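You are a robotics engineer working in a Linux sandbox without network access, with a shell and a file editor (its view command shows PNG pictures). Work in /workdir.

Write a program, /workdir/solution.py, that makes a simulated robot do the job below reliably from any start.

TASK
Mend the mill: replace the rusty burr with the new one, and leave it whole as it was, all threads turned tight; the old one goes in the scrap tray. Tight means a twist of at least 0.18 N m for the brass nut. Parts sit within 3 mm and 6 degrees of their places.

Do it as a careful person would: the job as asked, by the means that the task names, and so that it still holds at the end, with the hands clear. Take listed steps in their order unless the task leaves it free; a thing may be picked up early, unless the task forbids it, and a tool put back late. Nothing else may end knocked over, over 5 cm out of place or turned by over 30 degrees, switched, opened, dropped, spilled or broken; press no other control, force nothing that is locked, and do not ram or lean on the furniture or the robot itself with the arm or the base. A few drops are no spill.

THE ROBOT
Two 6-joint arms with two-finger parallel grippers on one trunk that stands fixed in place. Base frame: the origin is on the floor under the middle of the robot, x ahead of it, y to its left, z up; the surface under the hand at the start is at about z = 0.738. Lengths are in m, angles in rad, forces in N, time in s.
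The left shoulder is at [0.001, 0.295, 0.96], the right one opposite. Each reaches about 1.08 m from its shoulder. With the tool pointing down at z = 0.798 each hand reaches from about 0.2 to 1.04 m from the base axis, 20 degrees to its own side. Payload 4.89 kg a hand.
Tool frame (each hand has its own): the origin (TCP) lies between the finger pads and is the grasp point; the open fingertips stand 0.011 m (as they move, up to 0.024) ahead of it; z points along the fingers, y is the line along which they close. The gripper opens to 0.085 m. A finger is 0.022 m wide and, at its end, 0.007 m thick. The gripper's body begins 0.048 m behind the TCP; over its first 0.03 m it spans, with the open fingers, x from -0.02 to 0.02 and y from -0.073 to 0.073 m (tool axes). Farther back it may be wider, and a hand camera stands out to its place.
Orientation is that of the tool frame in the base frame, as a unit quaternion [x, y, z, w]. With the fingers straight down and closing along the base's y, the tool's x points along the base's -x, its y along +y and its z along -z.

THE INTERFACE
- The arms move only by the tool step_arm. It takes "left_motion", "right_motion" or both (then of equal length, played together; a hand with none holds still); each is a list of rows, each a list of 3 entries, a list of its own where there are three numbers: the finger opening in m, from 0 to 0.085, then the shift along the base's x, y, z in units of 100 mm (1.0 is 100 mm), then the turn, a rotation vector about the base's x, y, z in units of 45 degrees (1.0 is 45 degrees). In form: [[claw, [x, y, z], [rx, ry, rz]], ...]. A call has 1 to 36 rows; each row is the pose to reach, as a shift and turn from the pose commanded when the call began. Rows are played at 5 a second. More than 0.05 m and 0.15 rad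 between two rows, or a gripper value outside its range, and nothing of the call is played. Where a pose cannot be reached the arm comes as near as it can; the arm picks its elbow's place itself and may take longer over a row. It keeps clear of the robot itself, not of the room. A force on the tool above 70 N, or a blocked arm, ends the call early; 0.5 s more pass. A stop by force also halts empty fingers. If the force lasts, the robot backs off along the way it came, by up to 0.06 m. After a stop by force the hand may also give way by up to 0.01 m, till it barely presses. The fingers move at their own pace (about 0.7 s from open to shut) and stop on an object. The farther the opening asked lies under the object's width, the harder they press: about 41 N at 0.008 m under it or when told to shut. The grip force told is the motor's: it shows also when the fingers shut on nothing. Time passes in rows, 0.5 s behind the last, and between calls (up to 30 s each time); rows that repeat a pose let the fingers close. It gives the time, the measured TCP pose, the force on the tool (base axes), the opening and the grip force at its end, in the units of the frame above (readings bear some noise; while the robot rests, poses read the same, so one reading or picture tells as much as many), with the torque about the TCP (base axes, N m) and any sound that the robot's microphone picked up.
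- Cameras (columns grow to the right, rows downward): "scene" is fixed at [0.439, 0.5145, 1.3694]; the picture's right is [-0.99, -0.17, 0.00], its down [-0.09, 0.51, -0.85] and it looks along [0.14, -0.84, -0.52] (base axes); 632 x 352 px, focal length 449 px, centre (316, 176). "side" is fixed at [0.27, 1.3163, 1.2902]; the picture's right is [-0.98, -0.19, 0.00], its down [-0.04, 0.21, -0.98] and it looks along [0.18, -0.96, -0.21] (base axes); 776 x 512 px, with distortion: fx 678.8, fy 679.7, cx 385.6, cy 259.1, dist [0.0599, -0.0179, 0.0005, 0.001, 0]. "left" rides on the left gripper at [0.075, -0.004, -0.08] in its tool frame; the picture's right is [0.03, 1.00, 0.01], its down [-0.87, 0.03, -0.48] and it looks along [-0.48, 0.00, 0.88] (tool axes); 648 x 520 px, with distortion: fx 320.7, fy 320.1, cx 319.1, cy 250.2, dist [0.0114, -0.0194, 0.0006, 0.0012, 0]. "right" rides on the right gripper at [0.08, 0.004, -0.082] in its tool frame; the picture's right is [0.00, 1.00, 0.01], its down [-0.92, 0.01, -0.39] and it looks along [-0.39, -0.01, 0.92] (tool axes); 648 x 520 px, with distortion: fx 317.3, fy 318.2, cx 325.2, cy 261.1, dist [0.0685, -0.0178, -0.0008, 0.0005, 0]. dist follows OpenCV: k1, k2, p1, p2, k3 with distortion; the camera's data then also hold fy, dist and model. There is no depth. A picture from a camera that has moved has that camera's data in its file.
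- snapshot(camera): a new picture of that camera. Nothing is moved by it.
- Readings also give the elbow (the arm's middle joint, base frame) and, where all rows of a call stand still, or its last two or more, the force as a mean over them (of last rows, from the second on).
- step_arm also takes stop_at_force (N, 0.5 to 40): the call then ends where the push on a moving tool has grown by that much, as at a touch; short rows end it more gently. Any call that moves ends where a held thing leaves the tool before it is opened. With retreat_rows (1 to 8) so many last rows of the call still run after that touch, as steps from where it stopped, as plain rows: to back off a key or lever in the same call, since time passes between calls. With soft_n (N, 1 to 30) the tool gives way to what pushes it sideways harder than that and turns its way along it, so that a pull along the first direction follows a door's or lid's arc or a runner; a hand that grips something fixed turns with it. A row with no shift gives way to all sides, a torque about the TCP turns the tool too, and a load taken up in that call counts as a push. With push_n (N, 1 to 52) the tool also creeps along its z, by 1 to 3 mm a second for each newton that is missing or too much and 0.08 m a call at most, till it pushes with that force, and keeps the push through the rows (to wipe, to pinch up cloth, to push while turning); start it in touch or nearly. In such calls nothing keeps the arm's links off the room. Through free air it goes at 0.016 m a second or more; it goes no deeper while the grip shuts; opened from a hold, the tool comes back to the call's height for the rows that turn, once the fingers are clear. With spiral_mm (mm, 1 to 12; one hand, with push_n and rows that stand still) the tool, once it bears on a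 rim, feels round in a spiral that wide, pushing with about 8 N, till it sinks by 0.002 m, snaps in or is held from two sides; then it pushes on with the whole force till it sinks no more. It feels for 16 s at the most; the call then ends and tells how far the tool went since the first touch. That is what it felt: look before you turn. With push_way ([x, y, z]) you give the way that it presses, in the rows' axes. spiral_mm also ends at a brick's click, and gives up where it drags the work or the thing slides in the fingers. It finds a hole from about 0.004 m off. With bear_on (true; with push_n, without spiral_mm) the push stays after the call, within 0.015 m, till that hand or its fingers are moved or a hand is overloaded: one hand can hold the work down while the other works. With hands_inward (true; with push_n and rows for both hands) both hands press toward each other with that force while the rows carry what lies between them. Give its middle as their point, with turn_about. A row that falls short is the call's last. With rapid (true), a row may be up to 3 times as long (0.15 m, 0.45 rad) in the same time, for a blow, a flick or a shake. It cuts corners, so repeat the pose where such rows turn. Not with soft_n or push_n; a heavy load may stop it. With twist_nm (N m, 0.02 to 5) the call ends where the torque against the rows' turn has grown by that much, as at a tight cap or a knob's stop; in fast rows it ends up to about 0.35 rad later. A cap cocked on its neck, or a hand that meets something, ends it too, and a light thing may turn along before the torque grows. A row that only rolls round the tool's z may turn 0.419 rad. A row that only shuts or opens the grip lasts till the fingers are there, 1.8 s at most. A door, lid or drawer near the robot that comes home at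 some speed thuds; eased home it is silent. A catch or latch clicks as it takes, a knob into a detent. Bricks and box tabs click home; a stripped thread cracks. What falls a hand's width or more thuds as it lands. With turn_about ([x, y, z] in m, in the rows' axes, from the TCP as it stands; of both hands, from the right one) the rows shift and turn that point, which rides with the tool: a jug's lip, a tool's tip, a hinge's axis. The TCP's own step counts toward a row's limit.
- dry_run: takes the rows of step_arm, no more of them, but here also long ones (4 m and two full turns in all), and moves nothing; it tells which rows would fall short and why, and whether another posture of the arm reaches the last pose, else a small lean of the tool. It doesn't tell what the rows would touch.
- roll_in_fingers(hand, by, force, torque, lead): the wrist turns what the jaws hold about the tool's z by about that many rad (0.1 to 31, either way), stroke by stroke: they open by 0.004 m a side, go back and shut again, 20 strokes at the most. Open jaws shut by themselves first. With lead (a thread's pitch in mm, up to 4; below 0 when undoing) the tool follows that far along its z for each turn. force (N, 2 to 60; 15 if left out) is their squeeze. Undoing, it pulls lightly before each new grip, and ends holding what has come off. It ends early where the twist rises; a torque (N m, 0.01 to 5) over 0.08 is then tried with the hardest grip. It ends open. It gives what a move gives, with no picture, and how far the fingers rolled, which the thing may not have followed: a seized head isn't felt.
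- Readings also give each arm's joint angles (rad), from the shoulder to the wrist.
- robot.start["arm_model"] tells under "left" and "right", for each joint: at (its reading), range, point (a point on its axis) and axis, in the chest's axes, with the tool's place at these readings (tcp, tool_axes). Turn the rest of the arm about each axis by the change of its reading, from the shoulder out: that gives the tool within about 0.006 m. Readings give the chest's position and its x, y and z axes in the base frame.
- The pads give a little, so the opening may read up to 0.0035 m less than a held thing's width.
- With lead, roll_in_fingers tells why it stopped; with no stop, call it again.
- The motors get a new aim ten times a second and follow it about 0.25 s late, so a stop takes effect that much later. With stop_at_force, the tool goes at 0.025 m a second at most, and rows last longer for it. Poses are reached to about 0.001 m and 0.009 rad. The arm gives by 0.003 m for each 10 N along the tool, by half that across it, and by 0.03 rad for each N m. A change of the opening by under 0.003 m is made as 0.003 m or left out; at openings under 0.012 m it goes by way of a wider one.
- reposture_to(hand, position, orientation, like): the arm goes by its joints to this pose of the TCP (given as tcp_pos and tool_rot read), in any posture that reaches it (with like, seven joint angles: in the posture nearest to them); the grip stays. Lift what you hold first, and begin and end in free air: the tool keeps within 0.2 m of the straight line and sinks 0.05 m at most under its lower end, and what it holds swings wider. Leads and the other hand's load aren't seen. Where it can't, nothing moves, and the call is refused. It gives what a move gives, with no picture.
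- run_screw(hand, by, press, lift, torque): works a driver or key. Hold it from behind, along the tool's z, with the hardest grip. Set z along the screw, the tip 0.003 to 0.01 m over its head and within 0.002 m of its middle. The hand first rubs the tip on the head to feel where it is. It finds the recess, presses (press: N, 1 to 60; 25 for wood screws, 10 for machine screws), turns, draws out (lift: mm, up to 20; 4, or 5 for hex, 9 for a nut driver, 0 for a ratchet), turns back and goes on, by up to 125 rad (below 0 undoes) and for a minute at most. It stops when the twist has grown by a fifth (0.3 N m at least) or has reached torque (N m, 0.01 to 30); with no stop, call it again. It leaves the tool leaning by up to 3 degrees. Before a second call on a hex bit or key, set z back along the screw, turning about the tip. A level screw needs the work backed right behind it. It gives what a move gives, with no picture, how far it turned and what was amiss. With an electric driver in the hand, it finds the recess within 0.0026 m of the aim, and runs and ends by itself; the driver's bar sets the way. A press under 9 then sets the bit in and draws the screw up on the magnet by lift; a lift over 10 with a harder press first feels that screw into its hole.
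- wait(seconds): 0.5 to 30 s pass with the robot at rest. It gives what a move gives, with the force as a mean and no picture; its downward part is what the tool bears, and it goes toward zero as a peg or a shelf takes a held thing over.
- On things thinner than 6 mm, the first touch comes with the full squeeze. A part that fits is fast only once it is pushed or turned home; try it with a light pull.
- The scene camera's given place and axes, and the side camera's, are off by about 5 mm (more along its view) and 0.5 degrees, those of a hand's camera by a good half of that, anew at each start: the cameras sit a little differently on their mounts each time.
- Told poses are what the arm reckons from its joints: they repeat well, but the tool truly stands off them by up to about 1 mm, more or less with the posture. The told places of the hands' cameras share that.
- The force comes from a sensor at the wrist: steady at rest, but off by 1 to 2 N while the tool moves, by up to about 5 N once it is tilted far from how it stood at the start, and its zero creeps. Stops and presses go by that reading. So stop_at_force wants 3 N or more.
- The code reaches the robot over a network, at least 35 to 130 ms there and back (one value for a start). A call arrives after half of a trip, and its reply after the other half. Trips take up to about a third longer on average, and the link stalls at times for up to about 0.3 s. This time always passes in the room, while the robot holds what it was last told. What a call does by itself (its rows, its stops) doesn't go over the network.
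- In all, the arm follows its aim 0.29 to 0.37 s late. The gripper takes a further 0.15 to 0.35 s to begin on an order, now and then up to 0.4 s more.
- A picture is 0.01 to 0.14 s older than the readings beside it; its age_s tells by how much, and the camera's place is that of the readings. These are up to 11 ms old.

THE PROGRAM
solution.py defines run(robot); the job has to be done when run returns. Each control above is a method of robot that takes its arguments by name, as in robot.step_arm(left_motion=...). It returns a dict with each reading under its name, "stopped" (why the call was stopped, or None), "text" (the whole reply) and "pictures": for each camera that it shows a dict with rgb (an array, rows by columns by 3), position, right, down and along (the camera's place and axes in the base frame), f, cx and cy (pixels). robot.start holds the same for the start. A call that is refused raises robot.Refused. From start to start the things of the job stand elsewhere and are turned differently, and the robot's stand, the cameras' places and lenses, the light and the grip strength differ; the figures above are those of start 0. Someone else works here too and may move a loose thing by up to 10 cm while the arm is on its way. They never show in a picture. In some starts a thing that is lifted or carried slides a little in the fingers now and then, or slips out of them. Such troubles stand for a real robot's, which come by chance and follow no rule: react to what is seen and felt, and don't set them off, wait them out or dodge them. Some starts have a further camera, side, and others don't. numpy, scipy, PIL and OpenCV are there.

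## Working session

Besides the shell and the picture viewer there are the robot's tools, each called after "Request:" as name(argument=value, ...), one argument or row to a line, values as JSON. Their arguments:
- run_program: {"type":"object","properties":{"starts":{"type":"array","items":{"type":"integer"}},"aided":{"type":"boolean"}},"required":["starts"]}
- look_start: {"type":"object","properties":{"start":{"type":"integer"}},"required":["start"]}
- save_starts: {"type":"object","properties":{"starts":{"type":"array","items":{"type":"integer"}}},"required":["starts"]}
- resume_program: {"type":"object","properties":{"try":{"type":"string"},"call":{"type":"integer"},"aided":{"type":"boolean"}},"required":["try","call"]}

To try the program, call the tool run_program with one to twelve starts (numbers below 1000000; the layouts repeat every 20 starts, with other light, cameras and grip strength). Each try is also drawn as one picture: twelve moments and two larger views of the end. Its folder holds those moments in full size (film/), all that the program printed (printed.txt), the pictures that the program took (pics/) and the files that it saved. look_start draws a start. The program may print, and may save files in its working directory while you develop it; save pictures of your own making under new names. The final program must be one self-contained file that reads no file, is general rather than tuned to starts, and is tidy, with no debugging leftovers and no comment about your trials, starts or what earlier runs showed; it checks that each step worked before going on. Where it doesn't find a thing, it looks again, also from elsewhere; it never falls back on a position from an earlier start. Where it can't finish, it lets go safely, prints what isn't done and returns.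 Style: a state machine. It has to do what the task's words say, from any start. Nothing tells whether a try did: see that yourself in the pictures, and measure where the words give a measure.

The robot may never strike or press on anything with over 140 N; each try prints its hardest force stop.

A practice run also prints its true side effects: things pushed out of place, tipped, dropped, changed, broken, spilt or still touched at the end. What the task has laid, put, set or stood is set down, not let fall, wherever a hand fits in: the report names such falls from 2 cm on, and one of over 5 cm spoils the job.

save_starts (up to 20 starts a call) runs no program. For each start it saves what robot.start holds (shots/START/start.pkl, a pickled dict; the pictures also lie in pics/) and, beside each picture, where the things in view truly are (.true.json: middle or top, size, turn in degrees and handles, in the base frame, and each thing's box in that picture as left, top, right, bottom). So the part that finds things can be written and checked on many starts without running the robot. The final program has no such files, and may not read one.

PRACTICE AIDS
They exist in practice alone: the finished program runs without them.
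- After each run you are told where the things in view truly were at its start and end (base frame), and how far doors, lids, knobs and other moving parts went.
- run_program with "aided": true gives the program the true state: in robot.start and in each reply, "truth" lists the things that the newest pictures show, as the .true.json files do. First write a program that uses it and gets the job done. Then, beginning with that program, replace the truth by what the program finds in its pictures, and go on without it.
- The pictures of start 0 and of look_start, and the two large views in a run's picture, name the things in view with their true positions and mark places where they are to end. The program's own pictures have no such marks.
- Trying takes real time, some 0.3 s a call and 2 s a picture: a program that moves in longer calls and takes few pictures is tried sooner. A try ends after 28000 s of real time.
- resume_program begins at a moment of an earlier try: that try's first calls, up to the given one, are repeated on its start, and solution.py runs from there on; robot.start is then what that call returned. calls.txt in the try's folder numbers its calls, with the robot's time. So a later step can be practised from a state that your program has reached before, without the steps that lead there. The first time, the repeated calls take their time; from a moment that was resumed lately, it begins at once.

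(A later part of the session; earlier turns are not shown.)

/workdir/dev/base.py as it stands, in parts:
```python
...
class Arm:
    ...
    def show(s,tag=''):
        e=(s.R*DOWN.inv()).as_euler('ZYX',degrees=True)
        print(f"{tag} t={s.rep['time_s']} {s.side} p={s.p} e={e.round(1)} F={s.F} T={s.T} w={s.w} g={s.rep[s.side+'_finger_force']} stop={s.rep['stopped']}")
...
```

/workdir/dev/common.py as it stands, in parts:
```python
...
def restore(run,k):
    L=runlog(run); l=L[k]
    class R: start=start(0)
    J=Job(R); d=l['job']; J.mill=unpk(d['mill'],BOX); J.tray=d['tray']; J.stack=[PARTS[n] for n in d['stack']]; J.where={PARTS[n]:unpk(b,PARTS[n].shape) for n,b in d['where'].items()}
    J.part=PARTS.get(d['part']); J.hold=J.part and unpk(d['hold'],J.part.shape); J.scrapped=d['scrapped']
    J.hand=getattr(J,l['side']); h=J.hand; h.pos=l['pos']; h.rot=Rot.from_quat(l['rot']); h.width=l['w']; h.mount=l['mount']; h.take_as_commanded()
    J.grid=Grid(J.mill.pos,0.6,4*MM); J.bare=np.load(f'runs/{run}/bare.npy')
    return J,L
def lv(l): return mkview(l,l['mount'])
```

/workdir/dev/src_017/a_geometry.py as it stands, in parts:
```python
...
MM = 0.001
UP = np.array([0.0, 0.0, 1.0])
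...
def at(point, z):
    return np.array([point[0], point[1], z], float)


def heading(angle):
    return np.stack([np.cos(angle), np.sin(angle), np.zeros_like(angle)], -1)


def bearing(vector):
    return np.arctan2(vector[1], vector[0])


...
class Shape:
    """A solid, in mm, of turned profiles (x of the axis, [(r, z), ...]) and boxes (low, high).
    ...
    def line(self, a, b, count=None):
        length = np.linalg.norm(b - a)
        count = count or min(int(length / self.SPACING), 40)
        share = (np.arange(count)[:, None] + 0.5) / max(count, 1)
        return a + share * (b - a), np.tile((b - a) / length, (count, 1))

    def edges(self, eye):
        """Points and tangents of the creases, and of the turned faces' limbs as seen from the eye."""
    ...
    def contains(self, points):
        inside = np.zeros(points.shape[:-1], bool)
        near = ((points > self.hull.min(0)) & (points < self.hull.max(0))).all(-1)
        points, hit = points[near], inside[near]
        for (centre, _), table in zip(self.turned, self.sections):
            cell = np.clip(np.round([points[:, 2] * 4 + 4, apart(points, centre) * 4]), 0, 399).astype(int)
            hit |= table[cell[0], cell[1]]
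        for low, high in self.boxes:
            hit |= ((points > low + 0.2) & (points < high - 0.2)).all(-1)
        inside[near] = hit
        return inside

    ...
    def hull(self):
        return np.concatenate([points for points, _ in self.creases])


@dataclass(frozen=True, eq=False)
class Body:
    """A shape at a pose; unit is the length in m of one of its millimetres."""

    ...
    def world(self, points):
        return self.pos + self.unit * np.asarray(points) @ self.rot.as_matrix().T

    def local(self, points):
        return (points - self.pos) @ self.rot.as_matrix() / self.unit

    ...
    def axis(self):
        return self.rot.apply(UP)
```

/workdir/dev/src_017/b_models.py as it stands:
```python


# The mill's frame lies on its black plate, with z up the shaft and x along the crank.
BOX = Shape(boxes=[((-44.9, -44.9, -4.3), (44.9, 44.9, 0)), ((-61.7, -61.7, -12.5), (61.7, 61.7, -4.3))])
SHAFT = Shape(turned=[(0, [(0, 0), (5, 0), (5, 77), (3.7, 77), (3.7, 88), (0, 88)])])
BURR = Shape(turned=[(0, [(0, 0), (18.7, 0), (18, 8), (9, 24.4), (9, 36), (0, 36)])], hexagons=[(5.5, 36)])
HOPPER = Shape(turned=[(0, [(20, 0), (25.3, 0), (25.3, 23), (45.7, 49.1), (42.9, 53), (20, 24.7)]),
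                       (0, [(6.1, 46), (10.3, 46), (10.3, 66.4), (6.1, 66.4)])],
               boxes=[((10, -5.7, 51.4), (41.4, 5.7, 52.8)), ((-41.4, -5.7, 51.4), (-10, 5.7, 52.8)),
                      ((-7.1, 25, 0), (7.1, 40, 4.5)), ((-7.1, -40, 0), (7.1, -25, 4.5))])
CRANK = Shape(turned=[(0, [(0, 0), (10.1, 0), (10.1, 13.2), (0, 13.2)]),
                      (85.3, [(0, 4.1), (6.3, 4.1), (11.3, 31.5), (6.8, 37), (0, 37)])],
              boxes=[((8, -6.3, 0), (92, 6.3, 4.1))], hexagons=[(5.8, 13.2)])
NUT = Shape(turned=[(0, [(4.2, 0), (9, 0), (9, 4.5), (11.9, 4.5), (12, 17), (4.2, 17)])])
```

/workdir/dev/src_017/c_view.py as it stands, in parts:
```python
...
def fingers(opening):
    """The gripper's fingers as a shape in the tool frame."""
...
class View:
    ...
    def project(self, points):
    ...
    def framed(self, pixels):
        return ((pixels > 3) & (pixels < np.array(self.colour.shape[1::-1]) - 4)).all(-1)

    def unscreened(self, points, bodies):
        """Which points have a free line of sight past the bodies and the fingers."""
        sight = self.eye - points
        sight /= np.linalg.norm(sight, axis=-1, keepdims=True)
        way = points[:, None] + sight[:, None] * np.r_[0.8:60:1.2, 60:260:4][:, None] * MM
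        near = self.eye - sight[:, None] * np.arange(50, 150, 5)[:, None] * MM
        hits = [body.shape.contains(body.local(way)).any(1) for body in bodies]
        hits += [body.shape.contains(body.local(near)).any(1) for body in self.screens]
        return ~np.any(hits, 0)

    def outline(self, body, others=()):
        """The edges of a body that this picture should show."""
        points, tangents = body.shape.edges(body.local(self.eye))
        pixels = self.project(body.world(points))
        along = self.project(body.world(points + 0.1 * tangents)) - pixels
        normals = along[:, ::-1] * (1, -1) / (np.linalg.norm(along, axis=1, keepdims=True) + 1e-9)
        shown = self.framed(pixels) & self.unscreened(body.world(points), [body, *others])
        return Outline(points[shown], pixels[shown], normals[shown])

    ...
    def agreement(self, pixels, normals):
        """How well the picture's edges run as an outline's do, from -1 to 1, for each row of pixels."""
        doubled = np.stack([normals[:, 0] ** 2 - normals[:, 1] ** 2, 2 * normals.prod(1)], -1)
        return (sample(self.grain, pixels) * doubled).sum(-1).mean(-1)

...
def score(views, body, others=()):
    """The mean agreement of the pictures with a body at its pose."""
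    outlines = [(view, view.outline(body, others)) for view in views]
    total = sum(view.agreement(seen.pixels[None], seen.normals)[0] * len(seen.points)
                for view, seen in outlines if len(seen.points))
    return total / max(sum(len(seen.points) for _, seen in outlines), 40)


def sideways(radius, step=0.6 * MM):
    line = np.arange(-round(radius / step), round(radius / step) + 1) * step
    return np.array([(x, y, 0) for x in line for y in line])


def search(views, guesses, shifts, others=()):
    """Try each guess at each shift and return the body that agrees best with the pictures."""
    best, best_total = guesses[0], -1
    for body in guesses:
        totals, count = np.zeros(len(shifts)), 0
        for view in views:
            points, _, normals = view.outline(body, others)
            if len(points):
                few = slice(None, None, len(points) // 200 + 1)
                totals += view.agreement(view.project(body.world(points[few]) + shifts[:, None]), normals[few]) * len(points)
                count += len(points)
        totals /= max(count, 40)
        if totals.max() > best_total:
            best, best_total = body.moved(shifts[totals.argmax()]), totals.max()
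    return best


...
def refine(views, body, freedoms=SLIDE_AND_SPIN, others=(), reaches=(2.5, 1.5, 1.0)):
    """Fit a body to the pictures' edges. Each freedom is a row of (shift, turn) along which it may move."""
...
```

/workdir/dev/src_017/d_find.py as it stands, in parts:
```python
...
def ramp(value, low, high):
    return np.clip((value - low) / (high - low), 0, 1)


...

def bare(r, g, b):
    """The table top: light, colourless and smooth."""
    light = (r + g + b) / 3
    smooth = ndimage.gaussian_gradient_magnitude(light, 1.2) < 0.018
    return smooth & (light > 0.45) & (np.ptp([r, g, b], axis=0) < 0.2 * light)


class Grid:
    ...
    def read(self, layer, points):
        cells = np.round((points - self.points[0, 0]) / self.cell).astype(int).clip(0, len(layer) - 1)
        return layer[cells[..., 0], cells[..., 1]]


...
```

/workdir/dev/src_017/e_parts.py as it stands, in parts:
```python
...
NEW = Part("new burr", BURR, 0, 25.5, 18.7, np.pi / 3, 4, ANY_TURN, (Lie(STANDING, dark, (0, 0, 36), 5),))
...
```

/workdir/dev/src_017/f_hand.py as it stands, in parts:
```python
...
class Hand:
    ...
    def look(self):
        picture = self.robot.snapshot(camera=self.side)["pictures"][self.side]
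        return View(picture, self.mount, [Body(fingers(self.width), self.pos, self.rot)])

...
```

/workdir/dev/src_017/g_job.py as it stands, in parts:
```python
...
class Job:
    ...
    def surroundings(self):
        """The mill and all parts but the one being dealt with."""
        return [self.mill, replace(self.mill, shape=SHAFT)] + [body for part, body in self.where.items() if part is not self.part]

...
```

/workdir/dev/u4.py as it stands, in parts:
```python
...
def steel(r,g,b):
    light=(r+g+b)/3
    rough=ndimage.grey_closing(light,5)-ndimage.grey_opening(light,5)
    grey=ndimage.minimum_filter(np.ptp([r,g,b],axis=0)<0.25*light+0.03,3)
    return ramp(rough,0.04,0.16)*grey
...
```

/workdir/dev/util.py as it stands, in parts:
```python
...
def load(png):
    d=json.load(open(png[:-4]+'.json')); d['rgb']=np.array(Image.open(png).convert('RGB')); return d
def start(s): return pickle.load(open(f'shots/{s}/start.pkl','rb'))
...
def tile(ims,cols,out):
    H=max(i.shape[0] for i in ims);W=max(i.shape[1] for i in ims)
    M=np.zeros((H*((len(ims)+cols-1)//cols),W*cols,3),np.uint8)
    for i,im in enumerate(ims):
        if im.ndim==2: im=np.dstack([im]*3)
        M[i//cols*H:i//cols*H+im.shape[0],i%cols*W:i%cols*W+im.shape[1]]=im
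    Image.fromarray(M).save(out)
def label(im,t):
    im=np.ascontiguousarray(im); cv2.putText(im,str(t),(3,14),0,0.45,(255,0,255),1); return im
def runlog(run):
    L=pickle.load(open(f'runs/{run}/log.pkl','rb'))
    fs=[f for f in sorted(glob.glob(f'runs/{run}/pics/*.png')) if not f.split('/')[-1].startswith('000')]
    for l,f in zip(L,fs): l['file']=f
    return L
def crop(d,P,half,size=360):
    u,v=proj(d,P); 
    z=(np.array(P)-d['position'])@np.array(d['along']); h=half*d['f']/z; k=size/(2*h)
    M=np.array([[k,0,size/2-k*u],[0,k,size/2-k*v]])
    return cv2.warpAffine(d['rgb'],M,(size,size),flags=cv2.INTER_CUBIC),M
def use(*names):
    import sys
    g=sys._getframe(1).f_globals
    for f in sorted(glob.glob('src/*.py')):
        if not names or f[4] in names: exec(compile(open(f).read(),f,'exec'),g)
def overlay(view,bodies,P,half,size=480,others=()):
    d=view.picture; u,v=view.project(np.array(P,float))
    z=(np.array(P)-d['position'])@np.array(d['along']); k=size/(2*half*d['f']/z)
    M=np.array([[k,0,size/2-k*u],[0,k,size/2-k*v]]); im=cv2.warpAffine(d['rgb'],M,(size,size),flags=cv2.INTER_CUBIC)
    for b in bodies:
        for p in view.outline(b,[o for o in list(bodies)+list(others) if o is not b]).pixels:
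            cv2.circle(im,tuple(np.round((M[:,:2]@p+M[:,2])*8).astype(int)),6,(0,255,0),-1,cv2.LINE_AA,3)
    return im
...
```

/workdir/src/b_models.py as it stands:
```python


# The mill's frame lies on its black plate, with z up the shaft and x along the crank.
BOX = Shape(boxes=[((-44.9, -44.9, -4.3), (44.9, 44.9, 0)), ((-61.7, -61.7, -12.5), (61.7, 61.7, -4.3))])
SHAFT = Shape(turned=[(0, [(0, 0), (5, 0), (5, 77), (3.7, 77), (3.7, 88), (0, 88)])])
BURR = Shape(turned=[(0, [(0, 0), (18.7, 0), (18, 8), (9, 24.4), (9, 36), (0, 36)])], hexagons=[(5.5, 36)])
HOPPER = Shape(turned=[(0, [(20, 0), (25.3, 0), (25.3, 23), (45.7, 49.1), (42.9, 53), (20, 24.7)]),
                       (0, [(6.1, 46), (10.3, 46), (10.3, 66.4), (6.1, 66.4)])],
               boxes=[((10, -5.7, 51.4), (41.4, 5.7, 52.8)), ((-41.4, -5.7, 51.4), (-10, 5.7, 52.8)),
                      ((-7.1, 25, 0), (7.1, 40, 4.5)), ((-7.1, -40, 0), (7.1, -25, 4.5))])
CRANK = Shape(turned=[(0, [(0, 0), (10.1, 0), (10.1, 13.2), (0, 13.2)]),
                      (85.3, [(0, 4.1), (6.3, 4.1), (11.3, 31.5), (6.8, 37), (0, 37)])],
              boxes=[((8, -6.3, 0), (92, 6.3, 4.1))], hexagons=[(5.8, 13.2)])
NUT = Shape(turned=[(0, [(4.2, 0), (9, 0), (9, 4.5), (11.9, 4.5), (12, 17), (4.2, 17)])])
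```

```bash
cd /workdir/dev && cat > ed.py <<'E'
import glob,re
FILES=sorted(glob.glob('/workdir/src/*.py'))
def sub(*pairs):
    for a,b in zip(pairs[::2],pairs[1::2]):
        hits=[(f,open(f).read().count(a)) for f in FILES if a in open(f).read()]
        if sum(n for _,n in hits)!=1: print('!! FAILED',hits,a[:90]); continue
        f=hits[0][0]; s=open(f).read(); open(f,'w').write(s.replace(a,b))
def method(name,new):
    hits=[(f,m) for f in FILES for m in re.finditer(r'^( *)def %s\(.*?\n(?=\n+(?:\1[^ \n]|[^ \n])|\Z)'%name,open(f).read(),re.S|re.M)]
    if len(hits)!=1: print('!! FAILED',name,len(hits)); return
    f,m=hits[0]; s=m.string
    open(f,'w').write(s[:m.start()]+new.lstrip('\n')+(s[m.end():] if new else s[m.end():].lstrip('\n')))
E
python3 - <<'E'
from ed import *
sub('''        return np.concatenate([points for points, _ in self.creases])
''','''        return np.concatenate([points for points, _ in self.creases])

    @cached_property
    def bounds(self):
        return np.array([self.hull.min(0), self.hull.max(0)])
''',
'''near = ((points > self.hull.min(0)) & (points < self.hull.max(0))).all(-1)''','''near = ((points > self.bounds[0]) & (points < self.bounds[1])).all(-1)''',
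'''        return self.rot.apply(UP)
''','''        return self.rot.apply(UP)

    @property
    def tilt(self):
        return np.arccos(np.clip(self.axis[2], -1, 1))

    @cached_property
    def middle(self):
        return self.world(self.shape.bounds.mean(0))

    @cached_property
    def hull(self):
        return self.world(self.shape.hull)

    @property
    def bottom(self):
        return self.hull[:, 2].min()

    def blocks(self, origins, directions, distances):
        """Which rays run through the body at one of the distances."""
        radius = np.linalg.norm(np.ptp(self.shape.bounds, axis=0)) * self.unit / 2
        hit = np.linalg.norm(np.cross(self.middle - origins, directions), axis=-1) < radius
        if hit.any():
            way = origins[hit, None] + directions[hit, None] * distances[:, None]
            hit[hit] = self.shape.contains(self.local(way)).any(1)
        return hit
''',
'''SHAFT = Shape(turned=[(0, [(0, 0), (5, 0), (5, 77), (3.7, 77), (3.7, 88), (0, 88)])])
''','''FITTINGS = Shape(turned=[(0, [(0, 0), (5, 0), (5, 77), (3.7, 77), (3.7, 88), (0, 88)])],
                 boxes=[((-2, -35, 0), (2, -31, 10)), ((-2, 31, 0), (2, 35, 10)), ((-6, -72, -50), (6, -55, -38)),
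                        ((-55, -55, -66), (55, 55, -12.5)), ((-61.7, -61.7, -74), (61.7, 61.7, -66)),
                        ((-85, -39, -74), (85, -21, -71)), ((-85, 21, -74), (85, 39, -71))])
''',
'''[(4.2, 0), (9, 0), (9, 4.5), (11.9, 4.5), (12, 17), (4.2, 17)]''','''[(4.2, 0), (7.5, 0), (7.5, 3), (11.9, 5), (12, 17), (4.2, 17)]''',
'''# The mill's frame lies on its black plate, with z up the shaft and x along the crank.
''','''# The mill's frame lies on its black plate, with z up the shaft and x along the crank.
# Its fittings are the shaft, the two pins, the drawer's knob, the case, the base and the brackets.
''')
open('/workdir/src/b_models.py','a').write('''

def tray_walls(length, width):
    x, y = length / MM / 2, width / MM / 2
    return Shape(boxes=[((-x, -y, -4), (x, 4 - y, 26)), ((-x, y - 4, -4), (x, y, 26)),
                        ((-x, -y, -4), (4 - x, y, 26)), ((x - 4, -y, -4), (x, y, 26))])


def finger_boxes(opening):
    """The gripper's fingers and their links, in the tool frame."""
    gap = opening / MM / 2
    halves = [((-11, gap, -14), (11, gap + 8, 24)), ((-13, gap + 3, -45), (13, gap + 20, 14)),
              ((-19, 5, -70), (19, gap + 35, -22))]
    return halves + [((x0, -y1, z0), (x1, -y0, z1)) for (x0, y0, z0), (x1, y1, z1) in halves]


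PALM_CAMERA_WRIST = [((-42, -45, -180), (42, 45, -60)), ((40, -30, -120), (105, 30, -60)), ((-60, -130, -310), (60, 130, -180))]
''')
method('fingers','')
method('unscreened','''
    def unscreened(self, points, bodies):
        """Which points have a free line of sight past the bodies and the fingers."""
        sight = self.eye - points
        sight /= np.linalg.norm(sight, axis=-1, keepdims=True)
        hits = [body.blocks(points, sight, np.r_[0.8:60:1.2, 60:260:4] * MM) for body in bodies]
        hits += [body.blocks(self.eye - 0.15 * sight, sight, np.arange(0, 0.1, 0.005)) for body in self.screens]
        return ~np.any(hits, 0)
''')
sub('''    def outline(self, body, others=()):
        """The edges of a body that this picture should show."""
        points, tangents = body.shape.edges(body.local(self.eye))
''','''    def shows(self, point, bodies):
        return self.framed(self.project(point)) and self.unscreened(point[None], bodies)[0]

    def outline(self, body, others=(), most=10000):
        """The edges of a body that this picture should show."""
        points, tangents = (column[::len(column) // most + 1] for column in body.shape.edges(body.local(self.eye)))
''',
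'''            points, _, normals = view.outline(body, others)
            if len(points):
                few = slice(None, None, len(points) // 200 + 1)
                totals += view.agreement(view.project(body.world(points[few]) + shifts[:, None]), normals[few]) * len(points)
''','''            points, _, normals = view.outline(body, others, 300)
            if len(points):
                totals += view.agreement(view.project(body.world(points) + shifts[:, None]), normals) * len(points)
''')
sub('''def bare(r, g, b):''','''def steel(r, g, b):
    """Colourless and glittering."""
    light = (r + g + b) / 3
    colourless = ndimage.minimum_filter(np.ptp([r, g, b], axis=0) < 0.25 * light + 0.03, 3)
    return ramp(ndimage.grey_closing(light, 5) - ndimage.grey_opening(light, 5), 0.03, 0.12) * colourless


def bare(r, g, b):''',
'''0)[-2]''','''0)[-3]''')
sub('Body(fingers(self.width), self.pos, self.rot)','Body(Shape(boxes=finger_boxes(self.width)), self.pos, self.rot)')
E
cd .. && python3 dev/u5.py
```

```text
017_start105 new burr
   24 0.7s [(0.29, 1, [562, 157], -62), (0.27, 2, [564, 156], -180), (0.26, 1, [685, -157], 4), (0.15, 2, [681, -128], -178)]
   25 0.9s [(0.32, 2, [562, 141], 179), (0.29, 1, [562, 157], -60), (0.26, 1, [670, -160], 9), (0.16, 1, [1147, 51], -10)]
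   26 0.9s [(0.34, 1, [1050, 334], -156), (0.34, 1, [670, -160], 7), (0.28, 1, [675, -131], 13), (0.18, 0, [1035, 320], 46)]
   27 0.7s [(0.22, 2, [572, 156], 159), (0.22, 1, [572, 156], -180), (0.19, 2, [827, 292], 172), (0.19, 1, [993, 324], -175)]
   28 0.5s [(0.32, 1, [833, 218], -4), (0.3, 0, [575, 135], 6), (0.2, 2, [845, 211], 173)]
017_start110 new burr
   27 0.9s [(0.49, 1, [987, 294], 122), (0.27, 1, [1138, -27], -173), (0.2, 1, [664, 132], -111), (0.15, 0, [653, 97], 13)]
   28 1.1s [(0.41, 1, [959, 270], 118), (0.26, 1, [1098, -49], 160), (0.24, 1, [958, -180], 151), (0.24, 1, [651, 116], 39)]
   29 0.9s [(0.3, 1, [645, -110], 87), (0.22, 1, [1044, -166], 72), (0.18, 1, [658, 131], -99), (0.18, 0, [650, 95], 13)]
   30 0.4s [(0.39, 2, [647, 119], 180), (0.27, 1, [659, 123], -96)]
   31 0.8s [(0.31, 2, [660, 124], 164), (0.25, 1, [655, 117], 21), (0.21, 1, [943, 210], -145), (0.08, 0, [1171, 55], 17)]
017_start112 new burr
   20 0.6s [(0.3, 2, [622, 185], 180), (0.27, 1, [916, 167], -162), (0.22, 1, [627, 183], 70), (0.17, 0, [902, 174], -5)]
   21 0.8s [(0.17, 2, [726, -183], -180), (0.16, 1, [739, -134], -179), (0.14, 0, [629, 168], 6), (0.14, 0, [570, -75], 44)]
   22 0.7s [(0.3, 2, [615, 177], -177), (0.25, 1, [620, 179], 59), (0.21, 2, [753, 3], -153), (0.1, 0, [471, -11], 60)]
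   23 0.6s [(0.4, 2, [625, 181], 156), (0.24, 1, [634, 190], -180), (0.21, 1, [894, 164], -157), (0.15, 0, [882, 172], 0)]
   24 0.4s [(0.18, 1, [782, -16], 111)]
017_start110 crank
   12 3.6s [(0.57, 2, [552, -142], -109), (0.3, 1, [873, -120], -60), (0.27, 2, [846, -172], -3), (0.23, 0, [547, -142], -98)]
   13 5.4s [(0.46, 2, [552, -142], -109), (0.27, 2, [942, 193], 142), (0.27, 0, [548, -146], -100), (0.25, 1, [909, -173], 177)]
   14 3.7s [(0.62, 2, [553, -143], -109), (0.52, 2, [906, -173], -157), (0.48, 1, [888, -159], -99), (0.47, 1, [526, -223], 71)]
   15 4.0s [(0.41, 2, [552, -144], -109), (0.3, 1, [818, 3], 85), (0.29, 2, [825, 94], -93), (0.28, 1, [583, -206], 163)]
   16 3.7s [(0.54, 2, [552, -142], -109), (0.3, 1, [844, 253], -27), (0.3, 0, [557, -147], -96), (0.28, 2, [918, 214], 152)]
017_start108 brass nut
   11 0.4s [(0.62, 0, [398, -221], 5), (0.55, 2, [397, -220], -180), (0.36, 1, [400, -229], 56)]
   43 0.4s [(0.47, 0, [397, -221], 0), (0.46, 2, [397, -220], -180), (0.32, 1, [398, -221], 148)]
   44 0.4s [(0.58, 2, [397, -220], 180), (0.58, 0, [397, -221], 0), (0.36, 1, [396, -224], 72)]
   45 0.4s [(0.62, 2, [397, -220], 180), (0.45, 0, [399, -222], 28), (0.34, 1, [400, -225], 56)]
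017_start110 brass nut
   12 0.4s [(0.67, 0, [692, 150], -1), (0.4, 2, [691, 149], -177), (0.37, 1, [692, 150], -117)]
   13 0.6s [(0.69, 0, [691, 150], -1), (0.45, 1, [908, 215], -137), (0.42, 1, [692, 151], -117), (0.39, 2, [694, 154], -180)]
   14 0.3s [(0.69, 0, [692, 149], -14), (0.43, 2, [694, 150], -177), (0.31, 1, [691, 153], -108)]
   15 0.8s [(0.82, 0, [691, 148], 0), (0.52, 2, [691, 148], -180), (0.25, 1, [867, -168], 45), (0.24, 1, [682, 140], 18)]
   16 0.7s [(0.62, 0, [692, 150], 0), (0.43, 1, [876, 227], -37), (0.41, 2, [692, 151], 180), (0.41, 1, [692, 152], -90)]
017_start110 new burr
   12 0.8s [(0.26, 1, [664, -100], 103), (0.24, 2, [653, -86], 180), (0.17, 1, [660, -340], 11), (0.15, 2, [659, -318], 179)]
   13 0.6s [(0.26, 1, [646, -354], 1), (0.18, 1, [1043, -166], 70), (0.15, 2, [655, -327], -180), (0.12, 0, [952, 278], -2)]
   14 0.3s [(0.51, 0, [548, 227], 21), (0.11, 0, [618, -44], 45)]
   15 0.6s [(0.22, 1, [943, 210], -146), (0.1, 1, [1148, -53], 178), (0.09, 0, [1171, 56], 45), (0.03, 2, [1138, -56], -155)]
   16 0.6s [(0.22, 2, [829, 27], 180), (0.13, 1, [825, 35], -5), (0.13, 0, [940, 327], 3), (0.09, 0, [917, 300], 7)]
```

```bash
cd /workdir && cat > dev/u6.py <<'E'
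import sys,time; sys.path.insert(0,'dev')
from util import *
use(); exec(open('dev/common.py').read())
ims=[]
for run,ks,P in (('017_start105',(24,25,27),(0.564,0.156)),('017_start110',(27,30,31),(0.655,0.122)),('017_start112',(20,22,23),(0.624,0.183))):
    J,L=restore(run,ks[0])
    for k in ks: ims.append(label(crop(load(L[k]['file']),at(P,J.table+0.015),0.035,250)[0],run[-3:]+' %d'%k))
for run in ('017_start109','017_start114','017_start115'):
    L=runlog(run); k=[k for k,l in enumerate(L) if l['job']['part']=='new burr' and l['state']=='pick'][1]; J,L=restore(run,k+1); b=J.where[NEW]
    ims.append(overlay(lv(L[k+(run[-1]=='5')]),[b] if run[-1]=='9' else [],b.middle,0.027,250))
tile(ims,6,'v/u1.png')
E
python3 dev/u6.py
```

```text
(no output)
```

View /workdir/v/u1.png

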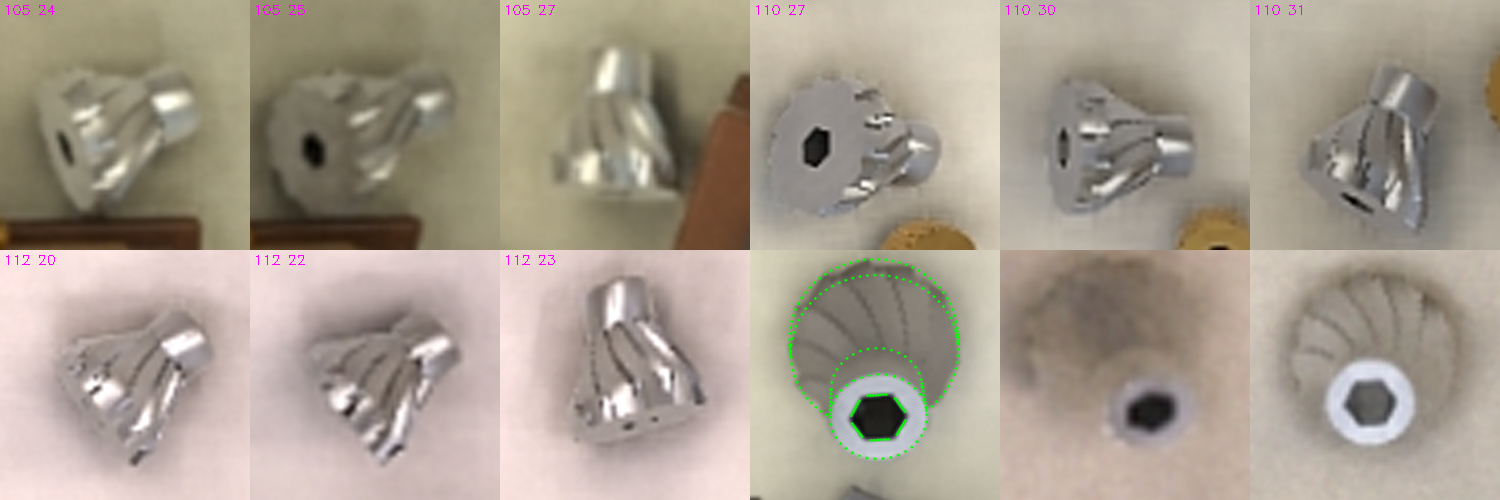

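```bash
cd /workdir && cat > dev/u7.py <<'E'
import sys,time; sys.path.insert(0,'dev')
from util import *
use(); exec(open('dev/common.py').read())
def fluted(tw=(0,10,40),n=13):
    s=Shape(turned=[(0, [(5.2, 0), (18.7, 0), (18, 8), (9, 24.4), (9, 36), (5.2, 36)])])
    for a in np.arange(n)*2*np.pi/n:
        pts=[r*heading(a-np.radians(t))+z*UP for (r,z),t in zip([(18.9,0),(18.2,8),(13.7,16.2),(9.2,24.4),(9.2,36)],(tw[0],tw[1],(tw[1]+tw[2])/2,tw[2],tw[2]))]
        s.creases+=[s.line(p,q) for p,q in zip(pts,pts[1:])]
    return s
ims=[];D=[]
for run,ks,P in (('017_start105',range(24,31),(0.564,0.156)),('017_start110',range(27,34),(0.655,0.122)),('017_start112',range(20,27),(0.624,0.183))):
    J,L=restore(run,ks[0]); u=J.mill.unit; SHAFT=FITTINGS; J.part=NEW; O=J.surroundings(); sp=at(P,J.table+0.014)
    V=[v for v in (lv(L[k]) for k in ks) if v.shows(sp,O)]; V=sorted(V,key=lambda v:np.linalg.norm(v.eye-sp))[:4]
    for i,l in enumerate(NEW.lies):
        sh=fluted() if i==1 else BURR; h=-l.rots[0].apply(sh.hull)[:,2].min()
        g=[Body(sh,at(sp-u*r.apply((0,0,14)),J.table+h*u),r,u) for r in l.rots]
        b=refine(V,search(V,g,sideways(0.01,1.2*MM),O),others=O,reaches=(1.5,1)); print(run,i,round(score(V,b,O),2),[round(float(score([v],b,O)),2) for v in V],b.middle*1e3,round(np.degrees(bearing(b.axis))))
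        if i==1:
            ims+=[overlay(v,[b],b.middle,0.035,250,O) for v in V[:2]]; D.append((V,b,O))
            for v in V:
                c=search([v],g,sideways(0.01,1.2*MM),O); print('     single',round(score([v],c,O),2),(c.middle-b.middle)*1e3,round(np.degrees(bearing(c.axis))))
for tw in [(0,a,a+b) for a in (0,8,16) for b in (20,28,36,44)]:
    sh=fluted(tw); print(tw,np.array([score(V,replace(b,shape=sh),O) for V,b,O in D]))
tile(ims,6,'v/u1.png')
E
python3 dev/u7.py
```

```text
017_start105 0 0.14 [0.1, 0.16, 0.16, 0.15] [561.756 146.919 751.852] 0
017_start105 1 0.22 [0.3, 0.21, 0.19, 0.17] [561.968 157.187 748.33 ] 118
     single 0.27 [ 0.115 -0.247  0.   ] 120
     single 0.2 [ 0.115 -0.247  0.   ] 120
     single 0.18 [ 0.115 -0.247  0.   ] 120
     single 0.19 [-7.577 -2.639  0.   ] -90
017_start105 2 0.16 [0.18, 0.17, 0.22, 0.1] [564.237 150.368 751.852] -11
017_start110 0 0.16 [0.15, 0.14, 0.16, 0.21] [657.555 112.214 766.781] 0
017_start110 1 0.22 [0.18, 0.23, 0.16, 0.3] [660.249 122.152 763.296] 78
     single 0.17 [-2.178 -0.     0.   ] 80
     single 0.23 [-0.978 -0.     0.   ] 80
     single 0.19 [-8.84   0.059  0.   ] 90
     single 0.29 [ 0.222 -0.     0.   ] 80
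017_start110 2 0.19 [0.12, 0.15, 0.15, 0.34] [648.874 114.779 766.781] 15
017_start112 0 0.23 [0.23, 0.26, 0.2, 0.23] [627.263 179.995 760.958] 0
017_start112 1 0.16 [0.14, 0.18, 0.16, 0.17] [619.982 187.581 757.429] 122
     single 0.2 [12.62 -7.52  0.  ] 10
     single 0.2 [1.506 1.449 0.   ] 110
     single 0.21 [-5.104  4.766  0.   ] 120
     single 0.22 [17.248 -9.27   0.   ] 20
017_start112 2 0.26 [0.29, 0.37, 0.25, 0.18] [614.419 191.063 760.958] 12
(0, 0, 20) [0.225 0.19  0.142]
(0, 0, 28) [0.22  0.186 0.137]
(0, 0, 36) [0.223 0.196 0.14 ]
(0, 0, 44) [0.22  0.198 0.142]
(0, 8, 28) [0.211 0.196 0.149]
(0, 8, 36) [0.218 0.217 0.157]
(0, 8, 44) [0.215 0.221 0.156]
(0, 8, 52) [0.198 0.204 0.146]
(0, 16, 36) [0.2   0.204 0.153]
(0, 16, 44) [0.196 0.199 0.142]
(0, 16, 52) [0.185 0.189 0.139]
(0, 16, 60) [0.195 0.199 0.132]
```

View /workdir/v/u1.png

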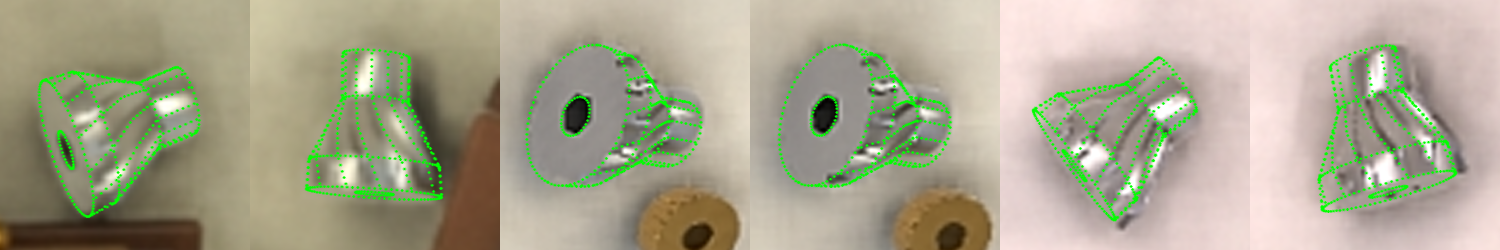

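```bash
cd /workdir && cat > dev/u8.py <<'E'
src=open('dev/u7.py').read()
import io,contextlib
with contextlib.redirect_stdout(io.StringIO()): exec(src[:src.index('for tw in')].replace("for v in V:\n                c=","for v in []:\n                c="))
prof=lambda z: np.interp(z,[0,8,24.4,36],[18.9,18.2,9.2,9.2])
class Only(Shape):
    def edges(self,eye): return [np.concatenate(c) for c in zip(*self.only)]
for z0,z1 in ((1,4),(4,8),(8,12),(12,16),(16,20),(20,24),(26,35)):
    row=[]
    for rate in (-4,-3,-2,-1,0,1,2,3,4):
        s=Only(turned=[(0, [(5.2, 0), (18.7, 0), (18, 8), (9, 24.4), (9, 36), (5.2, 36)])])
        s.only=[s.line(prof(z0)*heading(a)+z0*UP,prof(z1)*heading(a-np.radians(rate*(z1-z0)))+z1*UP) for a in np.arange(60)*np.pi/30]
        row.append(np.mean([score(V,replace(b,shape=s),O) for V,b,O in D]))
    print(z0,z1,np.round(row,2))
s=Only(turned=[(0, [(5.2, 0), (18.7, 0), (18, 8), (9, 24.4), (9, 36), (5.2, 36)])])
for i,c in enumerate(s.creases): s.only=[c]; print('circle',i,np.round([score(V,replace(b,shape=s),O) for V,b,O in D],2))
E
python3 dev/u8.py
```

```text
1 4 [-0.    0.05  0.12  0.2   0.25  0.25  0.22  0.18  0.13]
4 8 [0.02 0.05 0.11 0.16 0.2  0.19 0.17 0.14 0.1 ]
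8 12 [0.05 0.08 0.13 0.17 0.21 0.23 0.23 0.2  0.17]
12 16 [0.08 0.11 0.16 0.2  0.24 0.27 0.28 0.25 0.21]
16 20 [0.13 0.17 0.21 0.25 0.27 0.29 0.3  0.28 0.24]
20 24 [0.15 0.17 0.19 0.2  0.21 0.22 0.22 0.22 0.22]
26 35 [0.17 0.2  0.22 0.22 0.22 0.2  0.17 0.14 0.09]
circle 0 [0.29 0.55 0.1 ]
circle 1 [ 0.19  0.13 -0.  ]
circle 2 [-0.04  0.1  -0.04]
circle 3 [0.09 0.07 0.05]
circle 4 [0.11 0.26 0.13]
circle 5 [0.22 0.   0.08]
```

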